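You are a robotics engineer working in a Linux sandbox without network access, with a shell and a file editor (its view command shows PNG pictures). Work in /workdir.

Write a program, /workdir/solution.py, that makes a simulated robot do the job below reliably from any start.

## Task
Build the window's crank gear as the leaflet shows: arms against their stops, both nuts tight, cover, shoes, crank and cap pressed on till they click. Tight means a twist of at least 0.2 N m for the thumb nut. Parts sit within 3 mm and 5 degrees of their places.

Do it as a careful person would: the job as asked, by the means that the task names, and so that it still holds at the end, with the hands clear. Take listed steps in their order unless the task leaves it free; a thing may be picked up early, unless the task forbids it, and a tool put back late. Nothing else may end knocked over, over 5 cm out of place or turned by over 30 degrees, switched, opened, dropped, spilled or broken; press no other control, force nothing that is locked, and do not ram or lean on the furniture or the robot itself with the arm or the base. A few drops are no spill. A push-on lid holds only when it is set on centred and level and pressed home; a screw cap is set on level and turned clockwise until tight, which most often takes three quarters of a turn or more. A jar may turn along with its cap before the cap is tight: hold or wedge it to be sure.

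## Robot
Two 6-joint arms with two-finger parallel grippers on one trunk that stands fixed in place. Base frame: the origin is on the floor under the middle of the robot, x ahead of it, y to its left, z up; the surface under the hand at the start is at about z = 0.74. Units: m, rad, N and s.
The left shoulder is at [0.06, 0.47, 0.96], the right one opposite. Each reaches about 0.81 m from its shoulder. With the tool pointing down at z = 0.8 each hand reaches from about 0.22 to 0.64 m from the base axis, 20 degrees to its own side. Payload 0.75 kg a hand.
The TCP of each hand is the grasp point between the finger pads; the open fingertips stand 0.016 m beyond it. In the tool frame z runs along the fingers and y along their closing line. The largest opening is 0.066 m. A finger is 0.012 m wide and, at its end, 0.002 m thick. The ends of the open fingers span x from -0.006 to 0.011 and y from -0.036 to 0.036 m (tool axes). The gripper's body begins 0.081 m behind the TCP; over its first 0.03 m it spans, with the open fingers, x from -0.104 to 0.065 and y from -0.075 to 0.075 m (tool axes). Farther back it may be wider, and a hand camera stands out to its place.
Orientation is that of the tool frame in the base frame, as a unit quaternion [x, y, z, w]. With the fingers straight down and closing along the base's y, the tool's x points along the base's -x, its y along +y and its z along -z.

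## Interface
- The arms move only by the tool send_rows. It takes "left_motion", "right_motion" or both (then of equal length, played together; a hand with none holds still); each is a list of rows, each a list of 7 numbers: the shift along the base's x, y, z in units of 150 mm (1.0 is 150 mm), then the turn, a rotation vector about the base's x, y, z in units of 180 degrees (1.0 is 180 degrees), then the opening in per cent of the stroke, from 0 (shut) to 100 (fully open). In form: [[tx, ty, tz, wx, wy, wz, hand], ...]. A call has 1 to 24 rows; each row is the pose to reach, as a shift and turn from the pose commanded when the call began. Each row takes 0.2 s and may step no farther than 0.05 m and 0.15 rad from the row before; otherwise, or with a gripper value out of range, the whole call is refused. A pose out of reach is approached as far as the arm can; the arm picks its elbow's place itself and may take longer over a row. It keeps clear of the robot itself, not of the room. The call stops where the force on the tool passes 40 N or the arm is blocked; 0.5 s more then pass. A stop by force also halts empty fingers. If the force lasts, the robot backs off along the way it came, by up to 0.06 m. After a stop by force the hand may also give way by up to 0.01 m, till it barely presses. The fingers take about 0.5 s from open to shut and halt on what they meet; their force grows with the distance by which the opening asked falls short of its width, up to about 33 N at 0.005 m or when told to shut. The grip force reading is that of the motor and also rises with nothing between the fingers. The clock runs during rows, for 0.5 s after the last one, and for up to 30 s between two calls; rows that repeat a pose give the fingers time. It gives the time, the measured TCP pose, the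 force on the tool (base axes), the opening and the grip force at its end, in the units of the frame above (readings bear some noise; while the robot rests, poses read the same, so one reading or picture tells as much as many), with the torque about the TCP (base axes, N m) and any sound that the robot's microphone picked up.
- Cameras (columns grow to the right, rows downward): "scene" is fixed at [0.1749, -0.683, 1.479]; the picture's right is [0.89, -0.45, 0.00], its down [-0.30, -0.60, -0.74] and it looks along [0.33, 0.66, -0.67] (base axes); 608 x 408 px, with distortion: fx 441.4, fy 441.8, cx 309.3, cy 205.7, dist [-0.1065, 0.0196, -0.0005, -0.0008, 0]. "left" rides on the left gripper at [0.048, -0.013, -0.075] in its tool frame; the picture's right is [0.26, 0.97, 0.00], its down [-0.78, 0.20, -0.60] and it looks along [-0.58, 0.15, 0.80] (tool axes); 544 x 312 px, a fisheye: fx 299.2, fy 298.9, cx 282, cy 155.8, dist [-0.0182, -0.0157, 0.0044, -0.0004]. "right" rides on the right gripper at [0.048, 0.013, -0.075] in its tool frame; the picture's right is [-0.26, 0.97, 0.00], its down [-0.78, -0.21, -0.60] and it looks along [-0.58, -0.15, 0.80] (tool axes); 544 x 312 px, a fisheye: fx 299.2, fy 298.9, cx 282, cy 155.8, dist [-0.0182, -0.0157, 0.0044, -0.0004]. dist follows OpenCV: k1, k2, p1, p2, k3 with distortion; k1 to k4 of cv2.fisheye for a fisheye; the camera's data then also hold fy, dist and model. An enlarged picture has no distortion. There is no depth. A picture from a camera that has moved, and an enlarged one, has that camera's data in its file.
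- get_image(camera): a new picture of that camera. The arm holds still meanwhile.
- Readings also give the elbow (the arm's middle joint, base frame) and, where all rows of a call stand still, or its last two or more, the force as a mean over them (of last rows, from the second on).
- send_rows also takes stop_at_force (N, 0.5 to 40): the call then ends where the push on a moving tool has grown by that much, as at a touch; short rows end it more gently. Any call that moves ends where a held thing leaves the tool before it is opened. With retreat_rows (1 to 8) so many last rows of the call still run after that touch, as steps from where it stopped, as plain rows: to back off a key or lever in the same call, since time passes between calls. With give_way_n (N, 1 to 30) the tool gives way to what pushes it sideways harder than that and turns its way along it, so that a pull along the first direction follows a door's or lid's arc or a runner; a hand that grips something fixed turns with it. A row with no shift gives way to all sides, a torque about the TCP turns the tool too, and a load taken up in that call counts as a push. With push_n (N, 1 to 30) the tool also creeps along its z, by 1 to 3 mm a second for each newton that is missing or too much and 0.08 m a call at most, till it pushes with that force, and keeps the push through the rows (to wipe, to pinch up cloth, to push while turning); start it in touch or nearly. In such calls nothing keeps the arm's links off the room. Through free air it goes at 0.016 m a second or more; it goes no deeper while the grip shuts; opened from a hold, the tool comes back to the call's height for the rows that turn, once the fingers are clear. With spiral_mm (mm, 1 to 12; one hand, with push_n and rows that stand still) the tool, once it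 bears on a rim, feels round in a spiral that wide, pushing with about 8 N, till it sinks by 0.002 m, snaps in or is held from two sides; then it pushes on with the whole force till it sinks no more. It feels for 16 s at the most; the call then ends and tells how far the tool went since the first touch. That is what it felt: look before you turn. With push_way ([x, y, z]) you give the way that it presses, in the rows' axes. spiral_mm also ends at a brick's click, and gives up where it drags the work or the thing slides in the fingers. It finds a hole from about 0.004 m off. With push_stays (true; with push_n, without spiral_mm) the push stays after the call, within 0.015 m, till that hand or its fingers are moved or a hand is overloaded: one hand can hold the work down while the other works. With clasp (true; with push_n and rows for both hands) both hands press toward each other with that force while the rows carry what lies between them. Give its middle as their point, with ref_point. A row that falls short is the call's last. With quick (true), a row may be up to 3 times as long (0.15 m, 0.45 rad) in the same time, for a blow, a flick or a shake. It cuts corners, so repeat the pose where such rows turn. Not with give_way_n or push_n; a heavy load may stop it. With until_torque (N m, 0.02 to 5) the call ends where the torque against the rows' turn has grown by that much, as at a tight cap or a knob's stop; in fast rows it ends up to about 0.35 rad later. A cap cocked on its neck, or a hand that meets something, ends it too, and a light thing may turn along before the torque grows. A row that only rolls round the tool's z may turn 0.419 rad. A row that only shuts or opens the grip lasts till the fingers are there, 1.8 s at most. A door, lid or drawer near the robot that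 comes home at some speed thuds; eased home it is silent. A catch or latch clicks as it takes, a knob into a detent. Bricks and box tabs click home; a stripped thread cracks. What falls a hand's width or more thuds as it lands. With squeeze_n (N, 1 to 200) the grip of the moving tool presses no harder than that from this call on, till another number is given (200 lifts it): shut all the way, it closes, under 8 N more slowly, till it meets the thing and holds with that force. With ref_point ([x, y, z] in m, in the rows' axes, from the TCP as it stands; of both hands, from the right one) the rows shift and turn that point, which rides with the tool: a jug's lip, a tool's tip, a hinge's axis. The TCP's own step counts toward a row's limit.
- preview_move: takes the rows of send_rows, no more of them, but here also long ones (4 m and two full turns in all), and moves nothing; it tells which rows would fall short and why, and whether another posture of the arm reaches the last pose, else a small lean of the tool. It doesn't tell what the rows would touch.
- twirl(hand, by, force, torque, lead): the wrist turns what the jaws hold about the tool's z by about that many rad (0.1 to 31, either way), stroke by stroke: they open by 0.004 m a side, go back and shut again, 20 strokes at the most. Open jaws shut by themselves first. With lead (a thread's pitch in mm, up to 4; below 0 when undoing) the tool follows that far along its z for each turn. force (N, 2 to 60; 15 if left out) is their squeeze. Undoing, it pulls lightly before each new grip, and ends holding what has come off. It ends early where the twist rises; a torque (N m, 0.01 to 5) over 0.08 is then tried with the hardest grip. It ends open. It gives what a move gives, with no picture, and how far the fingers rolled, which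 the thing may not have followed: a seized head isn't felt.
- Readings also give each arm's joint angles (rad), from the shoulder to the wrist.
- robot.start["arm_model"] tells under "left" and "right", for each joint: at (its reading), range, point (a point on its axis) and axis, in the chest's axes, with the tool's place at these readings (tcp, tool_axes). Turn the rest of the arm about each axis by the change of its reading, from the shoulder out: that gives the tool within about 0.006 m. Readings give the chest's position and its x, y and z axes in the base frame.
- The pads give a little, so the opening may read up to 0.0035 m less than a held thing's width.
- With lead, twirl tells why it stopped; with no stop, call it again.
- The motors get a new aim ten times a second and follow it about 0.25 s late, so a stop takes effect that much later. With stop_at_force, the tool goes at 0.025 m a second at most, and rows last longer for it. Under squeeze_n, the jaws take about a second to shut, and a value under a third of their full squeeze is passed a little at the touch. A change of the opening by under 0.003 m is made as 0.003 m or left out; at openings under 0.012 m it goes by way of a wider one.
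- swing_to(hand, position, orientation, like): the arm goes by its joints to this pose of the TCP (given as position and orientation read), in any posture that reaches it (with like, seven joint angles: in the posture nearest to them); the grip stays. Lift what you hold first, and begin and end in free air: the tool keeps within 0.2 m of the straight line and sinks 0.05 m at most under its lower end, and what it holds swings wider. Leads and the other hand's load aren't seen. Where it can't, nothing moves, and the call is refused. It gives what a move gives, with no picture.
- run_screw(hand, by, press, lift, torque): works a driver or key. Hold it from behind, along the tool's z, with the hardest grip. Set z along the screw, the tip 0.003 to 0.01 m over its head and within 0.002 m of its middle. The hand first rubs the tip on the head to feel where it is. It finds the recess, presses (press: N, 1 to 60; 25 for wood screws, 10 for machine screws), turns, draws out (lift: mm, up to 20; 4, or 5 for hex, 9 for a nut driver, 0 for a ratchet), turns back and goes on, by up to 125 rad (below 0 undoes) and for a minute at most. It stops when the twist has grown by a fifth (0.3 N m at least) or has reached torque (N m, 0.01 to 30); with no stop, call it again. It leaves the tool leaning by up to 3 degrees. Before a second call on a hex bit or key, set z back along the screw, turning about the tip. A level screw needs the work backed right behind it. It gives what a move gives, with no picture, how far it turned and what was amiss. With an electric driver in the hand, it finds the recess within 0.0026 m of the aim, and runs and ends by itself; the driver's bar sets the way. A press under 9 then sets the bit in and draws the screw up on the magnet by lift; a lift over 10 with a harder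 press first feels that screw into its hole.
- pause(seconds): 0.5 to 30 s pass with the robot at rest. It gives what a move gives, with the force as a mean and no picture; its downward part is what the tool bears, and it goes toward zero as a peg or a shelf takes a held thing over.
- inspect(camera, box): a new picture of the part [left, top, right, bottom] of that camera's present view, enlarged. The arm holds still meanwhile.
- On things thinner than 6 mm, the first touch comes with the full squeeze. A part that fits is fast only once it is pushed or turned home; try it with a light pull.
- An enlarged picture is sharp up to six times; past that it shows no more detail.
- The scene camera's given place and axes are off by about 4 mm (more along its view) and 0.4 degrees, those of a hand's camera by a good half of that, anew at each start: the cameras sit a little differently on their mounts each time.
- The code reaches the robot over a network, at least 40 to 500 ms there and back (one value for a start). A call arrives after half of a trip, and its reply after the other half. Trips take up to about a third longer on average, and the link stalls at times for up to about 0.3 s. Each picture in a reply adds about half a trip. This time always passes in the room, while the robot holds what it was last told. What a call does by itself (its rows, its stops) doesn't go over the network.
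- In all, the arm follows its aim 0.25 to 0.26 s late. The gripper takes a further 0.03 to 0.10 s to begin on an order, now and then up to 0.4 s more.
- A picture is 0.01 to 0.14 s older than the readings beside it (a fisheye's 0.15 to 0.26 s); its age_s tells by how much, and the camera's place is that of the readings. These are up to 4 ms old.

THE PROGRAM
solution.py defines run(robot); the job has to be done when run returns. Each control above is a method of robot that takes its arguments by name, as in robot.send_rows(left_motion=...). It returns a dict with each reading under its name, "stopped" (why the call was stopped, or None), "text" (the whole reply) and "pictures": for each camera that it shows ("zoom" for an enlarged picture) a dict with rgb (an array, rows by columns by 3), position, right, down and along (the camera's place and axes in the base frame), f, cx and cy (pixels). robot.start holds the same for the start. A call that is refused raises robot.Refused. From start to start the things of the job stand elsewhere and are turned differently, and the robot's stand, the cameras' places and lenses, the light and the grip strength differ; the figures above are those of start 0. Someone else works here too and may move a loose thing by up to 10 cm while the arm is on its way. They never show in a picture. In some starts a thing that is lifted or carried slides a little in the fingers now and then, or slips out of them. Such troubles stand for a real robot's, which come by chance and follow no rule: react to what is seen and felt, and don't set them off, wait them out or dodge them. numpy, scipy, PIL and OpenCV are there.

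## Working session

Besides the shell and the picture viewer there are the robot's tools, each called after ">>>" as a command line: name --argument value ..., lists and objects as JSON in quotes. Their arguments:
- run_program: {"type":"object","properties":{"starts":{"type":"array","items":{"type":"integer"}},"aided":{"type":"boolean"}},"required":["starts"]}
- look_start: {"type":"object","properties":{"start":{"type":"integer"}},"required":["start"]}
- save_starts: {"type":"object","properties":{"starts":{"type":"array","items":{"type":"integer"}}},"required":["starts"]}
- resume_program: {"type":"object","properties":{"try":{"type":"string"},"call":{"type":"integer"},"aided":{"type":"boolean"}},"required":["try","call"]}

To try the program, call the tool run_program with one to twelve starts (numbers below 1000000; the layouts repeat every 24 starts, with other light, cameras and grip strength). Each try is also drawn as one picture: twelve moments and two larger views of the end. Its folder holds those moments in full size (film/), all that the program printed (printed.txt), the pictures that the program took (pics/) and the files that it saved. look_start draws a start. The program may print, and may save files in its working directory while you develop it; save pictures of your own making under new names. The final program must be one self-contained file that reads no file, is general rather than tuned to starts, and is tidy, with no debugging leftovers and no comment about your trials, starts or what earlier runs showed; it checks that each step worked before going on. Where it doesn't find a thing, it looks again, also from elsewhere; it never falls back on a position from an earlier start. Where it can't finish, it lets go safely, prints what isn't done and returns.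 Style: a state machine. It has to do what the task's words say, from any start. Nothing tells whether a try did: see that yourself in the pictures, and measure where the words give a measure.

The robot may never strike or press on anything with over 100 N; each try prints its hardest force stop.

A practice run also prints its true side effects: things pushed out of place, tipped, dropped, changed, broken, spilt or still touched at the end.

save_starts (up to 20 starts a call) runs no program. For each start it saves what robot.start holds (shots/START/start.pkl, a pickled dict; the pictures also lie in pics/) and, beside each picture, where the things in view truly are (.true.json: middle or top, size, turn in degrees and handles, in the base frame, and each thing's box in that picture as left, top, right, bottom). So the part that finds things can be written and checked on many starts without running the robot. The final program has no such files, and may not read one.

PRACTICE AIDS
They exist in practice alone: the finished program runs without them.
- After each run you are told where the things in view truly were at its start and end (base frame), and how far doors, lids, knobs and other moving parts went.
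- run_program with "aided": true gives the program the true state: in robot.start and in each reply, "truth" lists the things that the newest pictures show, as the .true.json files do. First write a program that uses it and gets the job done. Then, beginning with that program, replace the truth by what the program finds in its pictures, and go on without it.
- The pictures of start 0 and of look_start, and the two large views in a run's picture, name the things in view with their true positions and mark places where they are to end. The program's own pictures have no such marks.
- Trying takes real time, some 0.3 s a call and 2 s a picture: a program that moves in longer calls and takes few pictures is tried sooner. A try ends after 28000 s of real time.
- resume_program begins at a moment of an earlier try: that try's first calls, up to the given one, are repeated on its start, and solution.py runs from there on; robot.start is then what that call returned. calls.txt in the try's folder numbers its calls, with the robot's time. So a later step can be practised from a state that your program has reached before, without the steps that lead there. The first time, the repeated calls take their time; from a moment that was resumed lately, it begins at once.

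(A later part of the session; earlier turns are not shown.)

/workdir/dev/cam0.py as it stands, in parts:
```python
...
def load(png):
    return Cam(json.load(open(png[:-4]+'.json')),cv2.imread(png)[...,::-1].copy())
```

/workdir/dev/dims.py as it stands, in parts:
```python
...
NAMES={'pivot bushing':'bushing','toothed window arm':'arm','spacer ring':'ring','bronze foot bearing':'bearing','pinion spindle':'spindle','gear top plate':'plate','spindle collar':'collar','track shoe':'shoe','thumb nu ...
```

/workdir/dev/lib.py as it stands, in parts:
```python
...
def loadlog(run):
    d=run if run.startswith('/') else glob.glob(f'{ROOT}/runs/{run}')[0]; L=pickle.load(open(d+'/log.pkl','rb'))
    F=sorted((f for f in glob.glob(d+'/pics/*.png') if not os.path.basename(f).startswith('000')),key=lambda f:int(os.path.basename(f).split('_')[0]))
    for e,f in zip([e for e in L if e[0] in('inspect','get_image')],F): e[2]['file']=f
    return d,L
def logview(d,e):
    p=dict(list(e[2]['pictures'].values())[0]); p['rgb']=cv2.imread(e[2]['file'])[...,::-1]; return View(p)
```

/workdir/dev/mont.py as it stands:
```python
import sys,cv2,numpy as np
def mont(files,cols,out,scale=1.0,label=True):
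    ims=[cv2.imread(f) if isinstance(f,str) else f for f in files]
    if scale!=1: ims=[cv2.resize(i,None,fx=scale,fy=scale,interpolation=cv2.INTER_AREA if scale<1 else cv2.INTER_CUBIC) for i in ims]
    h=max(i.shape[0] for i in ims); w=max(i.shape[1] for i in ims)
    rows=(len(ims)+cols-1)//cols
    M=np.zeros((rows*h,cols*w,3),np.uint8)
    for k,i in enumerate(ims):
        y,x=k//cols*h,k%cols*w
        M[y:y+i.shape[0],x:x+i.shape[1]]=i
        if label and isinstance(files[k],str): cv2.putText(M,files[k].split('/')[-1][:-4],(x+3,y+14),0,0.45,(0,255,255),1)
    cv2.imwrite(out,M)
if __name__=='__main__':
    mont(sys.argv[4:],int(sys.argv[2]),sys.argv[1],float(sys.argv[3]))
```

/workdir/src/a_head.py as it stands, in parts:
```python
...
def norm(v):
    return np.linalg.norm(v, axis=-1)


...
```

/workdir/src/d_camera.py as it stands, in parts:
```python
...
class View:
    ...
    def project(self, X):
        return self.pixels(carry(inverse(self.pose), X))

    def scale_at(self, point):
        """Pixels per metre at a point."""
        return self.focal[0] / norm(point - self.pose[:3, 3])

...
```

```bash
cd /workdir && cat dev/lib.py dev/rec.py dev/mk.py dev/mock.py dev/dims.py; ls runs; ls shots
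```

```text
import glob,json,pickle,os,sys,time
ROOT='/workdir'
def source(skip=()): return ''.join(open(f).read() for f in sorted(glob.glob(ROOT+'/src/*.py')) if os.path.basename(f)[0] not in skip)
for _f in sorted(glob.glob(ROOT+'/src/*.py')): exec(compile(open(_f).read(),_f,'exec'))
from mont import mont
def loadview(png):
    d=json.load(open(png[:-4]+'.json')); d['rgb']=cv2.imread(png)[...,::-1]; return View(d)
def draw(view,items,scale=2,crop=None,gamma=0.8):
    im=cv2.resize((255*(view.rgb[...,::-1]/255.)**gamma).astype(np.uint8),None,fx=scale,fy=scale,interpolation=cv2.INTER_CUBIC)
    cols=[(0,0,255),(0,255,0),(255,0,255),(0,255,255),(255,255,0)]
    for k,(s,T) in enumerate(items):
        P,_=view.outline(s,T,[b for b in items if b[1] is not T],3000)
        for u in view.project(carry(T,P)): cv2.circle(im,tuple(int(round(x)) for x in ((u+.5)*scale-.5)*4),2,cols[k%5],-1,shift=2)
    if crop is not None:
        c=(view.project(crop[0])*scale).astype(int); w,h=crop[1:]; im=cv2.getRectSubPix(im,(w,h),(float(c[0]),float(c[1])))
    return im
np.set_printoptions(precision=2,suppress=True,linewidth=170)
def loadlog(run):
    d=run if run.startswith('/') else glob.glob(f'{ROOT}/runs/{run}')[0]; L=pickle.load(open(d+'/log.pkl','rb'))
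    F=sorted((f for f in glob.glob(d+'/pics/*.png') if not os.path.basename(f).startswith('000')),key=lambda f:int(os.path.basename(f).split('_')[0]))
    for e,f in zip([e for e in L if e[0] in('inspect','get_image')],F): e[2]['file']=f
    return d,L
def logview(d,e):
    p=dict(list(e[2]['pictures'].values())[0]); p['rgb']=cv2.imread(e[2]['file'])[...,::-1]; return View(p)


import pickle
LOG = []
def strip(r):
    r = dict(r)
    if r.get('pictures'): r['pictures'] = {k: {a: b for a, b in p.items() if a != 'rgb'} for k, p in r['pictures'].items()}
    return r
class Rec:
    def __init__(s, robot): s.robot = robot; s.start = robot.start; s.Refused = robot.Refused; s.n = 0; LOG.append(('start', {}, strip(robot.start), 0))
    def __getattr__(s, n):
        f = getattr(s.robot, n)
        def g(**kw):
            r = f(**kw); s.n += 1; LOG.append((n, kw, strip(r), s.n)); return r
        return g
def note(tag, **kw): LOG.append(('note', kw, tag, None))
def save(): pickle.dump(LOG, open('log.pkl', 'wb'))
import sys,glob
src=''.join(open(f).read() for f in sorted(glob.glob('/workdir/src/*.py')))
for f in sys.argv[1:]: src+=open(f).read()
open('/workdir/solution.py','w').write(src); compile(src,'solution.py','exec'); print(len(src.splitlines()),'lines')
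import pickle,numpy as np,kin0
from scipy.spatial.transform import Rotation as Rot
class Refused(Exception): pass
class Mock:
    Refused=Refused
    def __init__(s,k):
        s.start=pickle.load(open(f'/workdir/shots/{k}/start.pkl','rb')); s.P={h:kin0.fk(h,kin0.qread(h,s.start)) for h in('left','right')}; s.w={h:.066 for h in s.P}; s.t=0; s.M={}
        for h,(p,R) in s.P.items():
            c=s.start['pictures'][h]; s.M[h]=(R.T@(c['position']-p),R.T@np.array([c['right'],c['down'],c['along']]).T)
    def reply(s):
        r=dict(stopped=None,text='',clock=s.t,pictures={})
        for h,(p,R) in s.P.items():
            q=kin0.ik(h,p,R); assert q is not None,'reach'; q=q+[0,.024,.009,0,.004,0]; p,R=kin0.fk(h,q)
            r.update({h+'_position':list(p),h+'_orientation':list(Rot.from_matrix(R).as_quat()),h+'_joint angles':list(np.insert(q*kin0.SG[h],2,0)),h+'_gripper_width':s.w[h],h+'_contact_force':[0,0,0],h+'_wrist_torque':[0,0,0],h+'_finger_force':0})
        return r
    def swing_to(s,hand,position,orientation,like): s.P[hand]=(np.array(position),Rot.from_quat(orientation).as_matrix()); s.t+=3; return s.reply()
    def send_rows(s,**kw):
        for h in s.P:
            if h+'_motion' not in kw: continue
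            rows=np.array(kw[h+'_motion']); assert 1<=len(rows)<=24; p,R=s.P[h]; lp,lR=p,R
            for r in rows:
                a,B=p+r[:3]*.15,Rot.from_rotvec(r[3:6]*np.pi).as_matrix()@R
                assert np.linalg.norm(a-lp)<.05 and Rot.from_matrix(B@lR.T).magnitude()<.15 and 0<=r[6]<=100,(a-lp,Rot.from_matrix(B@lR.T).magnitude()); lp,lR=a,B
                assert kin0.ik(h,a,B) is not None
            s.P[h]=(lp,lR); s.w[h]=r[6]*.00066; s.t+=.2*len(rows)+.5
        return s.reply()
    def get_image(s,camera,key=None):
        c=dict(s.start['pictures'][camera])
        if camera in s.P:
            p,R=kin0.fk(camera,kin0.qread(camera,s.reply())); C=R@s.M[camera][1]; c.update(position=p+R@s.M[camera][0],right=C[:,0],down=C[:,1],along=C[:,2])
        s.t+=.3; return dict(pictures={key or camera:c})
    def inspect(s,camera,box): return s.get_image(camera,'zoom')
from lib import *
D=dict(
jig=dict(bx=150,by0=-52,by1=48,bz=12,px=82,py0=-43,py1=43,pz=20,pinx=24.4,piny=14,pinr=4,pinz=44,hx=-20.3,hy=-23,hr=8.7,qx=66,qy=-24,qr=8,qz=40,tr=4,tz=58,kx0=119,kx1=149,ky0=-7,ky1=35,kz=22,sx=123,sy=1.5,sr=3,sz=30,wx=126,wy=-33,wr=4.3),
bearing=dict(ri=4.6,ro=7.7,h=12),
bushing=dict(ri=4.4,ro=7,rf=10,hf=1.5,h=17.5),
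ring=dict(ri=7.7,ro=12.5,h=8),
collar=dict(ri=5.3,ro=11,z0=4,h=14),
nut=dict(ri=4.2,ro=12,z0=4,h=14),
shoe=dict(ro=9,h=13,c=1),
cap=dict(ro=11,h1=8,h=12,r2=7),
spindle=dict(r=5,h=72,z0=12,z1=20,root=8,tip=14.6,wt=.7,wm=1.8,wr=1.8,rm=12),
arm=dict(root=20.25,tip=26.6,wt=.7,wm=1.8,wr=1.9,rm=24,hole=8.2,t=8,bt=4,w0=10,w1=7,end=119,r0=20,r1=85,rw=3.8,rz=8,px=110,pr=3,pz=13,ph=5.6),
plate=dict(x=84,y0=-41,y1=23,t=4,pinx=24.4,piny=14,pr=4.7,hx=-20.3,hy=-23,hr=8.3,qx=66,qy=-24,qr=4.7,r0=2,r1=40,ry0=-22,ry1=-16,rz=17),
cover=dict(x=84,y0=-41,y1=18,h=24,hx=-20.3,hy=-23,hr=6.5),
crank=dict(r=12,h=16,sr=4,sh=21,w0=7,w1=6,end=68,az0=2,az1=9,kx=60,k0=4,k1=8,kz=23,kh=30))
FIXED={('jig','piny'),('plate','piny'),('cover','hx'),('cover','hy')}
class Ob(dict): __getattr__=dict.__getitem__
def build(kind,d):
    d=Ob(d)
    if kind=='jig':
        S=[Prism(box(-d.bx,d.bx,d.by0,d.by1),0,d.bz),Prism(box(-d.px,d.px,d.py0,d.py1),d.bz,d.pz,[(d.hx,d.hy,d.hr)])]
        for s in (1,-1):
            S+=[Lathe(rod(d.pinr,d.pz,d.pinz,.8),s*d.pinx,d.piny),Lathe(rod(d.qr,d.pz,d.qz),s*d.qx,d.qy),Lathe(rod(d.tr,d.qz,d.tz,.8),s*d.qx,d.qy),
                Prism(box(*sorted([s*d.kx0,s*d.kx1]),d.ky0,d.ky1),d.bz,d.kz),Lathe(rod(d.sr,d.kz,d.sz,.6),s*d.sx,d.sy),Lathe(rod(d.wr,d.bz,d.bz+.8),s*d.wx,d.wy)]
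        return Shape(*S)
    if kind in('bearing','ring'): return Shape(Lathe(tube(d.ri,d.ro,0,d.h)))
    if kind=='bushing': return Shape(Lathe([(d.ri,0),(d.rf,0),(d.rf,d.hf),(d.ro,d.hf),(d.ro,d.h),(d.ri,d.h)]))
    if kind in('collar','nut'): return Shape(Lathe(tube(d.ri,d.ro,d.z0,d.h)))
    if kind=='shoe': return Shape(Lathe(rod(d.ro,0,d.h,d.c)))
    if kind=='cap': return Shape(Lathe([(0,0),(d.ro,0),(d.ro,d.h1),(d.r2,d.h-.8),(0,d.h)]))
    if kind=='spindle':
        fl=[(np.sqrt(d.root**2-d.wr**2),d.wr),(d.rm,d.wm),(d.tip,d.wt)]
        return Shape(Lathe(rod(d.r,d.z1,d.h,1)),Lathe(rod(4,0,d.z0)),Prism(sum([tooth(45*k,fl) for k in range(8)],[]),d.z0,d.z1))
    if kind=='arm':
        fl=[(np.sqrt(d.root**2-d.wr**2),d.wr),(d.rm,d.wm),(d.tip,d.wt)]
        gear=sum([tooth(180+d.ph+22.5*k,fl) for k in range(-5,5)],[])+arc(d.root,290,420,14)
        bar=[(17,-d.w0),(d.end-5,-d.w1),(d.end-1.5,1.5-d.w1),(d.end,5-d.w1),(d.end,d.w1-5),(d.end-1.5,d.w1-1.5),(d.end-5,d.w1),(17,d.w0)]
        return Shape(Prism(gear,0,d.t,[(0,0,d.hole)]),Prism(bar,0,d.bt),Prism(box(d.r0,d.r1,-d.rw,d.rw),d.bt,d.rz),Lathe(rod(d.pr,d.bt,d.pz,.6),d.px,0))
    if kind=='plate':
        return Shape(Prism(box(-d.x,d.x,d.y0,d.y1),0,d.t,[(d.hx,d.hy,d.hr)]+[(s*d.pinx,d.piny,d.pr) for s in(1,-1)]+[(s*d.qx,d.qy,d.qr) for s in(1,-1)]),Prism(box(d.r0,d.r1,d.ry0,d.ry1),d.t,d.rz))
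    if kind=='cover': return Shape(Prism(box(-d.x,d.x,d.y0,d.y1),0,d.h-2),Prism(box(-d.x,d.x,d.y0,d.y1),d.h-2,d.h,[(d.hx,d.hy,d.hr)])) if 0 else Shape(Prism(box(-d.x,d.x,d.y0,d.y1),0,d.h,[(d.hx,d.hy,d.hr)]))
    if kind=='crank':
        return Shape(Lathe(rod(d.r,0,d.h)),Lathe(rod(d.sr,d.h,d.sh)),Prism([(9,-d.w0),(d.end,-d.w1),(d.end,d.w1),(9,d.w0)],d.az0,d.az1),
                     Lathe([(0,d.az1),(d.k0,d.az1),(d.k1,d.kz),(d.k1-.7,d.kz+(d.kh-d.kz)*.45),(d.k1-2.8,d.kh-1),(0,d.kh)],d.kx,0))
NAMES={'pivot bushing':'bushing','toothed window arm':'arm','spacer ring':'ring','bronze foot bearing':'bearing','pinion spindle':'spindle','gear top plate':'plate','spindle collar':'collar','track shoe':'shoe','thumb nut':'nut','gear cover':'cover','spare window crank':'crank'}
002_start0
003_start0
004_start0
005_start0
006_start0
006_start4
006_start7
007_start0
007_start4
007_start7
008_start0
008_start4
008_start7
009_start0
009_start4
009_start7
010_start0
010_start1
010_start10
010_start11
010_start2
010_start3
010_start4
010_start5
010_start6
010_start7
010_start8
010_start9
011_start0
011_start4
0
1
10
11
2
3
4
5
6
7
8
9
```

View /workdir/start0/pics/000_scene.png

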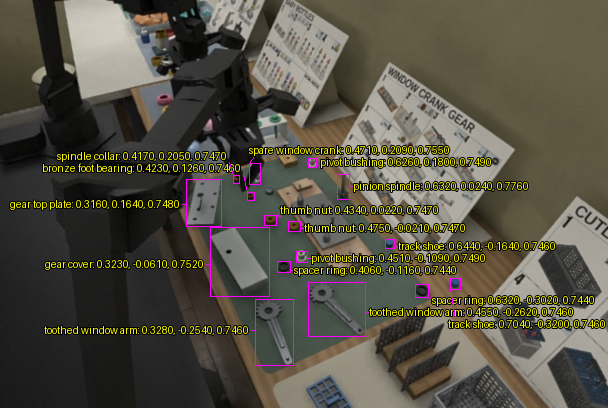

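```bash
cd /workdir && ls runs/004_start0/pics runs/008_start4/pics | head -80; cat shots/0/pics/000_scene.true.json | head -c 3500; ls runs/010_start0 runs/010_start0/pics | head -100
```

```text
runs/004_start0/pics:
000_left.json
000_left.png
000_right.json
000_right.png
000_scene.json
000_scene.png
003_zoom.json
003_zoom.png
004_zoom.json
004_zoom.png
005_zoom.json
005_zoom.png
006_zoom.json
006_zoom.png
008_zoom.json
008_zoom.png
009_zoom.json
009_zoom.png
011_right.json
011_right.png
012_zoom.json
012_zoom.png
013_zoom.json
013_zoom.png
014_zoom.json
014_zoom.png
017_right.json
017_right.png
018_zoom.json
018_zoom.png
019_zoom.json
019_zoom.png
020_zoom.json
020_zoom.png

runs/008_start4/pics:
000_left.json
000_left.png
000_right.json
000_right.png
000_scene.json
000_scene.png
004_zoom.json
004_zoom.png
005_zoom.json
005_zoom.png
006_zoom.json
006_zoom.png
007_zoom.json
007_zoom.png
008_zoom.json
008_zoom.png
009_zoom.json
009_zoom.png
010_zoom.json
010_zoom.png
011_zoom.json
011_zoom.png
012_zoom.json
012_zoom.png
013_zoom.json
013_zoom.png
014_zoom.json
014_zoom.png
015_zoom.json
015_zoom.png
016_zoom.json
016_zoom.png
017_zoom.json
017_zoom.png
018_zoom.json
018_zoom.png
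{"time_s": 0.0, "things": [{"name": "pivot bushing", "centre": [0.626, 0.18, 0.749], "size": [0.02, 0.02, 0.018], "yaw": 168.0, "tilt": 0, "foot_top_z": [0.74, 0.757], "box": [308, 158, 316, 167]}, {"name": "toothed window arm", "centre": [0.328, -0.254, 0.746], "size": [0.146, 0.053, 0.013], "yaw": -95.0, "tilt": 0, "foot_top_z": [0.74, 0.753], "box": [255, 299, 293, 365]}, {"name": "spacer ring", "centre": [0.632, -0.302, 0.744], "size": [0.025, 0.025, 0.008], "yaw": -59.0, "tilt": 0, "foot_top_z": [0.74, 0.748], "box": [415, 284, 428, 297]}, {"name": "pivot bushing", "centre": [0.451, -0.109, 0.749], "size": [0.02, 0.02, 0.018], "yaw": 104.0, "tilt": 0, "foot_top_z": [0.74, 0.757], "box": [296, 251, 307, 262]}, {"name": "toothed window arm", "centre": [0.455, -0.262, 0.746], "size": [0.146, 0.053, 0.013], "yaw": -77.0, "tilt": 0, "foot_top_z": [0.74, 0.753], "box": [308, 282, 365, 336]}, {"name": "spacer ring", "centre": [0.406, -0.116, 0.744], "size": [0.025, 0.025, 0.008], "yaw": -100.0, "tilt": 0, "foot_top_z": [0.74, 0.748], "box": [277, 261, 290, 272]}, {"name": "bronze foot bearing", "centre": [0.423, 0.126, 0.746], "size": [0.015, 0.015, 0.012], "yaw": 40.0, "tilt": 0, "foot_top_z": [0.74, 0.752], "box": [247, 192, 254, 200]}, {"name": "pinion spindle", "centre": [0.632, 0.024, 0.776], "size": [0.029, 0.029, 0.072], "yaw": -155.0, "tilt": 0, "foot_top_z": [0.74, 0.812], "box": [337, 174, 349, 199]}, {"name": "gear top plate", "centre": [0.316, 0.164, 0.748], "size": [0.168, 0.064, 0.017], "yaw": -114.0, "tilt": 0, "foot_top_z": [0.74, 0.757], "box": [186, 179, 221, 226]}, {"name": "spindle collar", "centre": [0.417, 0.205, 0.747], "size": [0.022, 0.022, 0.014], "yaw": -23.0, "tilt": 0, "foot_top_z": [0.74, 0.754], "box": [233, 175, 239, 183]}, {"name": "track shoe",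 "centre": [0.644, -0.164, 0.746], "size": [0.018, 0.018, 0.013], "yaw": -63.0, "tilt": 0, "foot_top_z": [0.74, 0.753], "box": [385, 239, 394, 248]}, {"name": "thumb nut", "centre": [0.434, 0.022, 0.747], "size": [0.024, 0.024, 0.014], "yaw": 13.0, "tilt": 0, "foot_top_z": [0.74, 0.754], "box": [264, 215, 276, 225]}, {"name": "track shoe", "centre": [0.704, -0.32, 0.746], "size": [0.018, 0.018, 0.013], "yaw": 6.0, "tilt": 0, "foot_top_z": [0.74, 0.753], "box": [450, 278, 460, 289]}, {"name": "thumb nut", "centre": [0.475, -0.021, 0.747], "size": [0.024, 0.024, 0.014], "yaw": 173.0, "tilt": 0, "foot_top_z": [0.74, 0.754], "box": [288, 221, 300, 231]}, {"name": "gear cover", "centre": [0.323, -0.061, 0.752], "size": [0.168, 0.059, 0.024], "yaw": -86.0, "tilt": 0, "foot_top_z": [0.74, 0.764], "box": [210, 227, 269, 296]}, {"name": "spare window crank", "centre": [0.471, 0.209, 0.755], "size": [0.08, 0.024, 0.03], "yaw": -103.0, "tilt": 0, "foot_top_z": [0.74, 0.77], "box": [249, 163, 260, 184]}]}runs/010_start0:
calls.txt
film
film.png
log.pkl
pics
printed.txt
solution.py

runs/010_start0/pics:
000_left.json
000_left.png
000_right.json
000_right.png
000_scene.json
000_scene.png
004_scene.json
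004_scene.png
005_zoom.json
005_zoom.png
006_zoom.json
006_zoom.png
007_zoom.json
007_zoom.png
008_zoom.json
008_zoom.png
009_zoom.json
009_zoom.png
010_zoom.json
010_zoom.png
011_zoom.json
011_zoom.png
012_zoom.json
012_zoom.png
013_zoom.json
013_zoom.png
014_zoom.json
014_zoom.png
015_zoom.json
015_zoom.png
016_zoom.json
016_zoom.png
017_zoom.json
017_zoom.png
024_left.json
024_left.png
029_left.json
029_left.png
034_left.json
034_left.png
039_left.json
039_left.png
044_left.json
044_left.png
049_left.json
049_left.png
053_left.json
053_left.png
056_left.json
056_left.png
060_left.json
060_left.png
069_right.json
069_right.png
074_right.json
074_right.png
080_right.json
080_right.png
085_right.json
085_right.png
091_right.json
091_right.png
096_right.json
096_right.png
099_right.json
099_right.png
103_right.json
103_right.png
106_right.json
106_right.png
```

```bash
cd /workdir && python - <<'E'
import cv2
for n in ['011_right','012_zoom','013_zoom','014_zoom','018_zoom','019_zoom','020_zoom']:
    im=cv2.imread(f'runs/004_start0/pics/{n}.png'); print(n,im.shape)
ims=[cv2.rotate(cv2.imread(f'runs/004_start0/pics/{n}.png'),cv2.ROTATE_180) for n in ['012_zoom','013_zoom','014_zoom','018_zoom','019_zoom','020_zoom']]
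h=max(i.shape[0] for i in ims); w=max(i.shape[1] for i in ims)
import numpy as np
out=np.zeros((h*3,w*2,3),np.uint8)
for k,i in enumerate(ims): out[(k//2)*h:(k//2)*h+i.shape[0],(k%2)*w:(k%2)*w+i.shape[1]]=i
cv2.imwrite('/tmp/leaf.png',out); print(out.shape)
E
```

```text
011_right (312, 544, 3)
012_zoom (544, 544, 3)
013_zoom (544, 544, 3)
014_zoom (544, 544, 3)
018_zoom (544, 544, 3)
019_zoom (544, 544, 3)
020_zoom (544, 544, 3)
(1632, 1088, 3)
```

View /tmp/leaf.png

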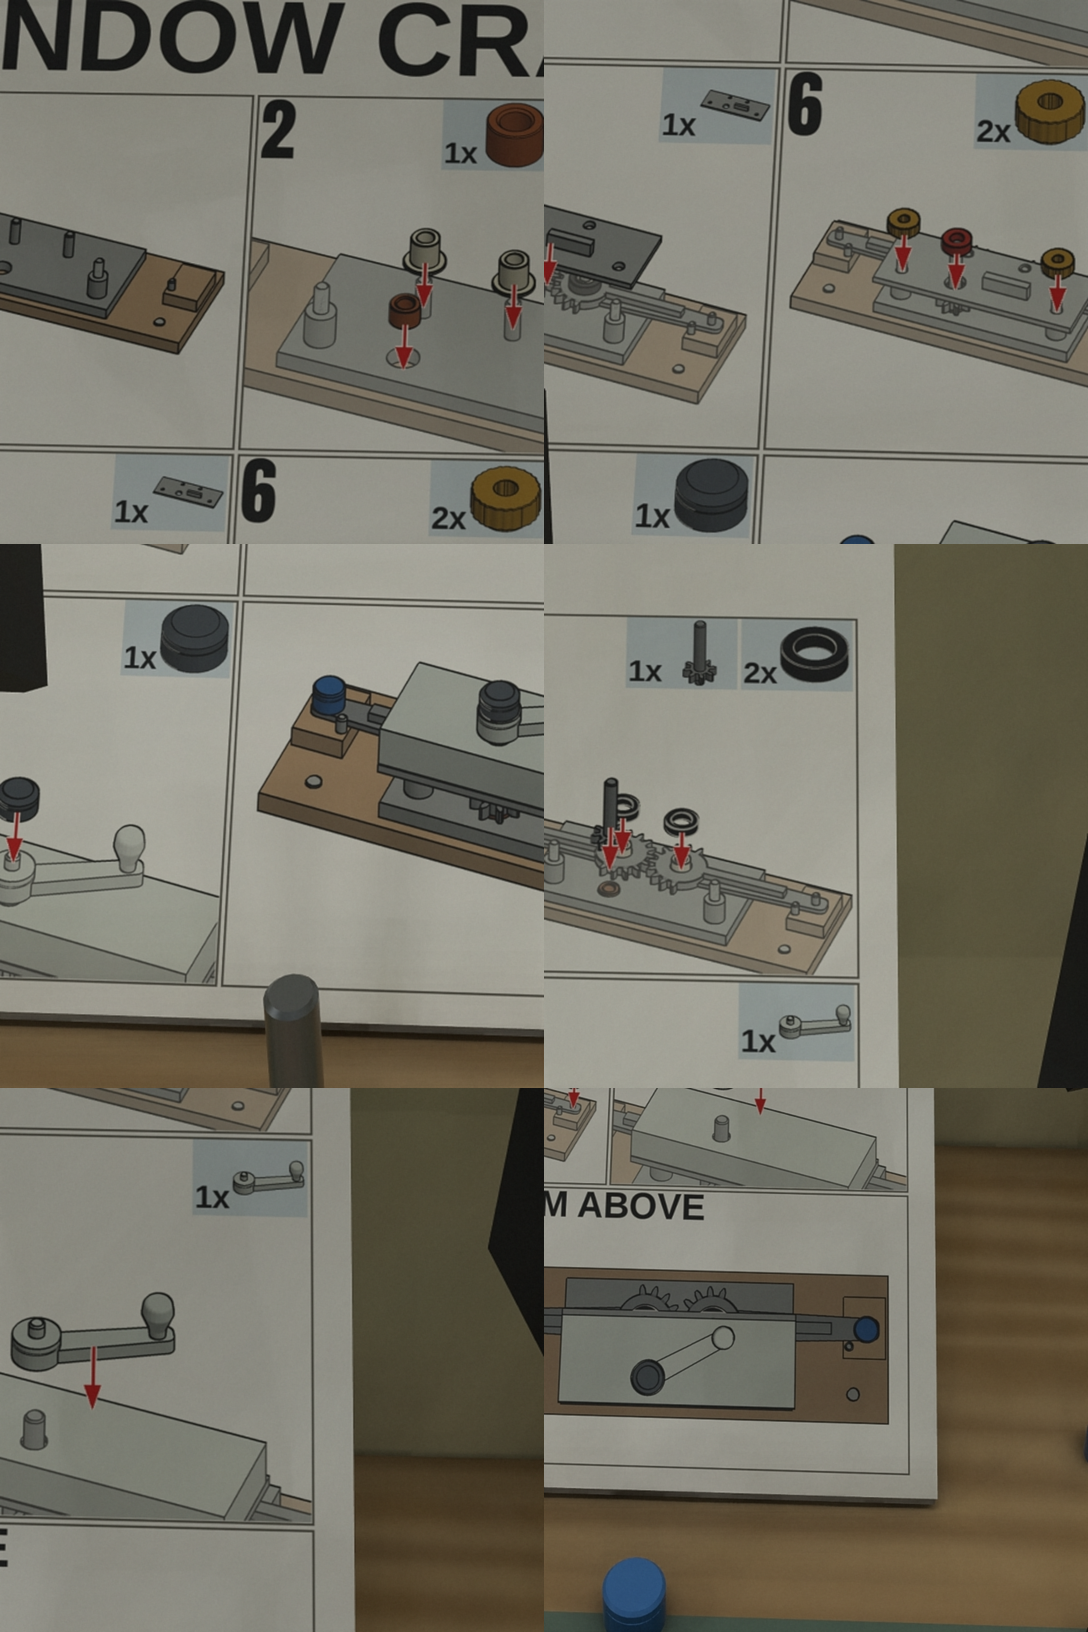

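```bash
cd /workdir && cat dev/mont.py && python - <<'E'
import sys; sys.path.insert(0,'dev')
from lib import *
from dims import NAMES
tiles=[]
for k in [0,1,2,3,5,8]:
    d,L=loadlog(f'010_start{k}')
    T=json.load(open(f'shots/{k}/pics/000_scene.true.json'))['things']
    views=[logview(d,e) for e in L if e[0]=='inspect' and e[1]['camera']=='scene']
    for name in ['spare window crank','thumb nut','spindle collar','pinion spindle']:
        t=[t for t in T if t['name']==name]
        if not t: tiles.append(np.zeros((240,240,3),np.uint8)); continue
        t=t[0]; c=np.array(t['centre'])
        if name.startswith('spare'): print(k,t)
        v=min(views,key=lambda v:norm(v.project(c)-v.size/2))
        s=v.scale_at(c)*(0.1 if name[1]=='p' and name[0]=='s' and 'crank' in name or 'pinion' in name else .045)
        im=cv2.getRectSubPix(v.rgb[...,::-1].copy(),(int(s),int(s)),tuple(map(float,v.project(c))))
        tiles.append(cv2.resize((255*(im/255.)**.6).astype(np.uint8),(240,240),interpolation=cv2.INTER_CUBIC))
rows=[np.vstack(tiles[i*4:i*4+4]) for i in range(6)]
cv2.imwrite('/tmp/a.png',np.hstack(rows))
E
```

```text
import sys,cv2,numpy as np
def mont(files,cols,out,scale=1.0,label=True):
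    ims=[cv2.imread(f) if isinstance(f,str) else f for f in files]
    if scale!=1: ims=[cv2.resize(i,None,fx=scale,fy=scale,interpolation=cv2.INTER_AREA if scale<1 else cv2.INTER_CUBIC) for i in ims]
    h=max(i.shape[0] for i in ims); w=max(i.shape[1] for i in ims)
    rows=(len(ims)+cols-1)//cols
    M=np.zeros((rows*h,cols*w,3),np.uint8)
    for k,i in enumerate(ims):
        y,x=k//cols*h,k%cols*w
        M[y:y+i.shape[0],x:x+i.shape[1]]=i
        if label and isinstance(files[k],str): cv2.putText(M,files[k].split('/')[-1][:-4],(x+3,y+14),0,0.45,(0,255,255),1)
    cv2.imwrite(out,M)
if __name__=='__main__':
    mont(sys.argv[4:],int(sys.argv[2]),sys.argv[1],float(sys.argv[3]))
0 {'name': 'spare window crank', 'centre': [0.471, 0.209, 0.755], 'size': [0.08, 0.024, 0.03], 'yaw': -103.0, 'tilt': 0, 'foot_top_z': [0.74, 0.77], 'box': [249, 163, 260, 184]}
1 {'name': 'spare window crank', 'centre': [0.402, 0.325, 0.75], 'size': [0.08, 0.024, 0.03], 'yaw': -104.0, 'tilt': 85, 'foot_top_z': [0.733, 0.767], 'box': [226, 150, 239, 172]}
2 {'name': 'spare window crank', 'centre': [0.431, 0.232, 0.75], 'size': [0.08, 0.024, 0.03], 'yaw': -89.0, 'tilt': 85, 'foot_top_z': [0.733, 0.767], 'box': [225, 161, 240, 180]}
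3 {'name': 'spare window crank', 'centre': [0.432, 0.239, 0.75], 'size': [0.08, 0.024, 0.03], 'yaw': 19.0, 'tilt': 85, 'foot_top_z': [0.733, 0.767]}
5 {'name': 'spare window crank', 'centre': [0.421, 0.398, 0.75], 'size': [0.08, 0.024, 0.03], 'yaw': 3.0, 'tilt': 85, 'foot_top_z': [0.733, 0.767], 'box': [248, 146, 272, 155]}
8 {'name': 'spare window crank', 'centre': [0.426, 0.261, 0.75], 'size': [0.08, 0.024, 0.03], 'yaw': 79.0, 'tilt': 85, 'foot_top_z': [0.733, 0.767], 'box': [223, 142, 247, 176]}
```

View /tmp/a.png

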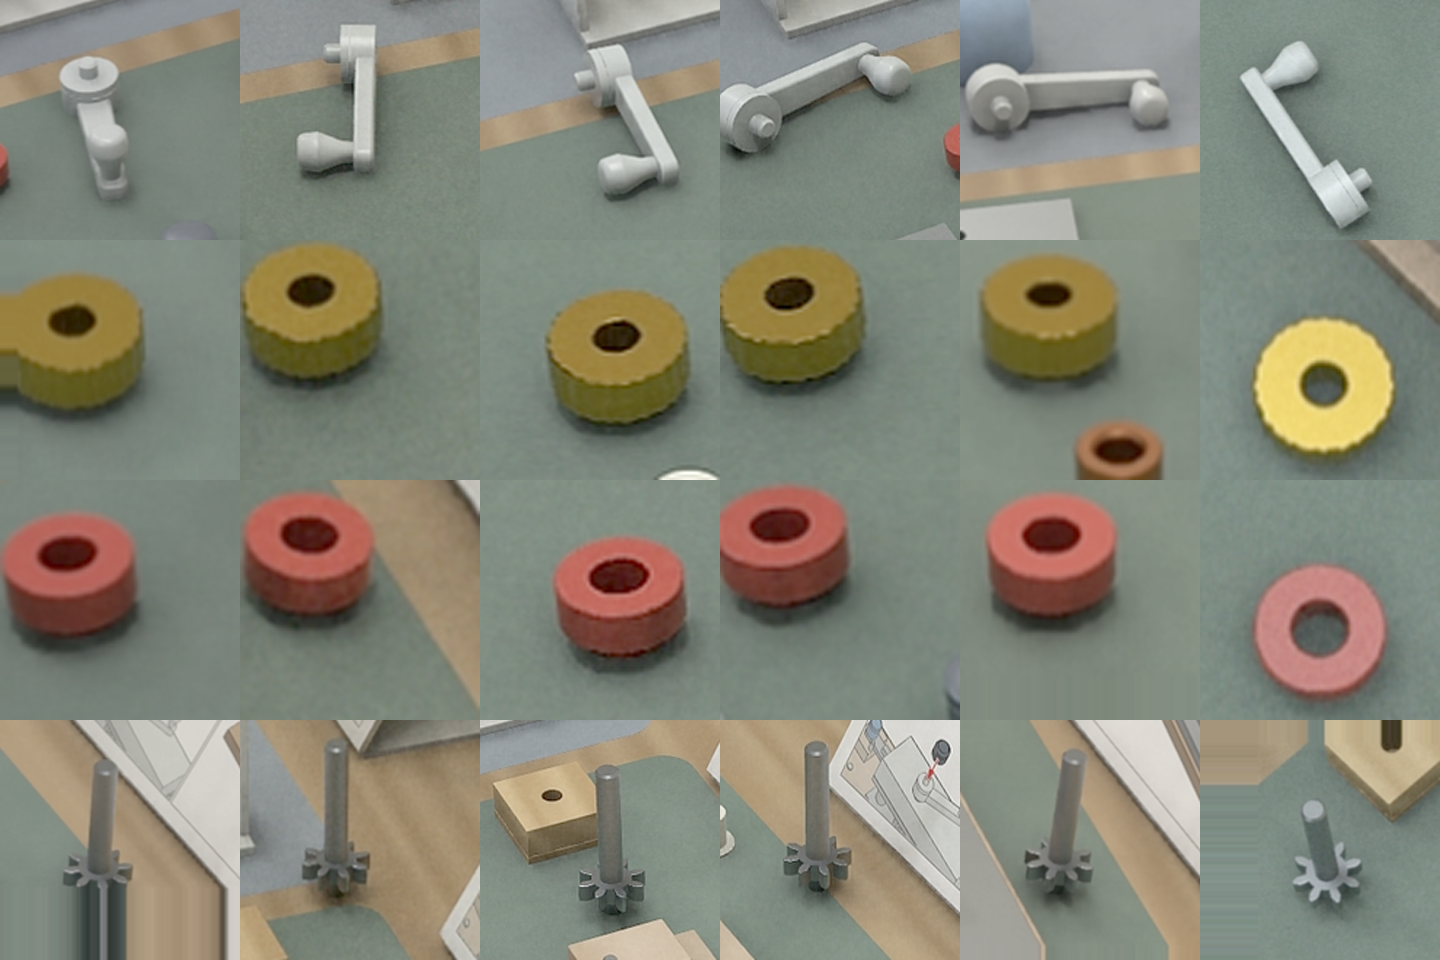

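```bash
cd /workdir && sed -n '/^def run/,$p' runs/010_start0/solution.py | head -60; python - <<'E'
import sys; sys.path.insert(0,'dev')
from lib import *
d,L=loadlog('010_start0')
for e in L:
    if e[0]=='inspect': v=logview(d,e); print(e[1],v.size,v.focal)
E
```

```text
def run(robot):
    JIGS=[(.53885,-.03953),(.535,.07),(.54,-.044),(.535,-.027),(.53908,-.08915),(.585,.067),(.486,.004),(.53899,.06123),(.535,.055),(.547,.055),(.528,-.033),(.543,.063)]
    KEY=[[0.3264, 0.1364, 1.0315], [0.3197, 0.2707, 1.0797], [0.313, 0.1662, 1.0569], [0.3162, 0.1583, 1.026], [0.3459, 0.0671, 0.9699], [0.4155, 0.3985, 1.0951], [0.3824, 0.2502, 1.0002], [0.3223, 0.2676, 1.0756], [0.3542, 0.2229, 1.0268], [0.3758, 0.2993, 1.0682], [0.3254, 0.1384, 0.9975], [0.3909, 0.2769, 1.0277]]
    k=int(np.argmin(norm(np.array(KEY)-robot.start['left_position']))); J=np.r_[JIGS[k],TABLE]; print(k)
    robot=Rec(robot); rng=np.random.default_rng(k)
    try:
        A={h:Arm(robot,h) for h in('left','right')}
        park=lambda a:np.array([a.outward*1.4,-.3,1.95,0,1.3,0])
        for a in A.values(): a.swing(park(a))
        whole=View(robot.start['pictures']['scene'])
        g=np.stack(np.meshgrid(np.arange(.22,.78,.02),np.arange(-.46,.48,.02),[TABLE]),-1).reshape(-1,3)
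        px=whole.project(g); px=px[whole.shows(px)]
        size=whole.size/np.clip(1/(.55*MM*whole.scale_at(np.array([.5,0,TABLE]))),2,6)
        robot.get_image(camera='scene')
        for cell in np.unique(((px-px.min(0))/(size*.9)).astype(int),axis=0):
            lo=np.clip(px.min(0)+(cell*.9-.05)*size,0,whole.size-size); robot.inspect(camera='scene',box=[int(x) for x in (*lo,*(lo+size))])
        for h,a in A.items():
            def go(p,t,az=0,roll=0,up=0):
                hd=np.arctan2(*(p-a.shoulder[:3,3])[1::-1])+az
                for dt in np.arange(0,.6,.05):
                    T=frame(p,attitude(hd,t+dt)@rot_z(roll)); q=a.joints(T)
                    if usable(q) and q[2]>.5: break
                else: return
                a.follow([a.joints(raised(T,.015)) if usable(a.joints(raised(T,.015))) else q]); note('move',aim=a.aim,q=a.q,goal=None)
                a.follow([q]); note('move',aim=a.aim,q=a.q,goal=q); return True
            a.follow([a.joints(frame([.36,a.outward*.2,.98],attitude(-a.outward*.6,.1)))])
            for (dx,dy,z,t,az,roll,w) in [(-.07,.03,.17,.3,0,0,.066),(-.03,.06,.10,.5,.3,0,.045),(-.03,0,.12,.5,-.4,.8,.025),(0,.05,.13,.3,0,2.7,.01),(-.03,.03,.10,.6,0,0,0)]:
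                if go(J+[dx,a.outward*dy,z],t,az,roll): a.grip(w); a.picture()
            a.grip(.066)
            for x,y in((.28,.2),(.35,.02),(.45,.22),(.62,.2)):
                if go(np.array([x,J[1]+a.outward*y,.9]),0.1,rng.uniform(-.5,.5)): a.picture()
            a.follow([a.joints(frame([.36,a.outward*.25,1.0],attitude(-a.outward*.6,.1))),park(a)])
    finally: save()
{'camera': 'scene', 'box': [140, 102, 280, 196]} [608 410] [1870.5 1870.5]
{'camera': 'scene', 'box': [140, 186, 280, 280]} [608 410] [1875.1 1875.1]
{'camera': 'scene', 'box': [140, 271, 280, 364]} [608 410] [1852.2 1852.2]
{'camera': 'scene', 'box': [140, 314, 280, 408]} [608 410] [1785.5 1785.5]
{'camera': 'scene', 'box': [266, 102, 405, 196]} [608 410] [1903.7 1903.7]
{'camera': 'scene', 'box': [266, 186, 405, 280]} [608 410] [1910.8 1910.8]
{'camera': 'scene', 'box': [266, 271, 405, 364]} [608 410] [1884.4 1884.4]
{'camera': 'scene', 'box': [266, 314, 405, 408]} [608 410] [1823.8 1823.8]
{'camera': 'scene', 'box': [391, 102, 531, 196]} [608 410] [1820. 1820.]
{'camera': 'scene', 'box': [391, 186, 531, 280]} [608 410] [1827.7 1827.7]
{'camera': 'scene', 'box': [391, 271, 531, 364]} [608 410] [1796.2 1796.2]
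{'camera': 'scene', 'box': [391, 314, 531, 408]} [608 410] [1744.4 1744.4]
{'camera': 'scene', 'box': [468, 271, 608, 364]} [608 410] [1699.6 1699.6]
```

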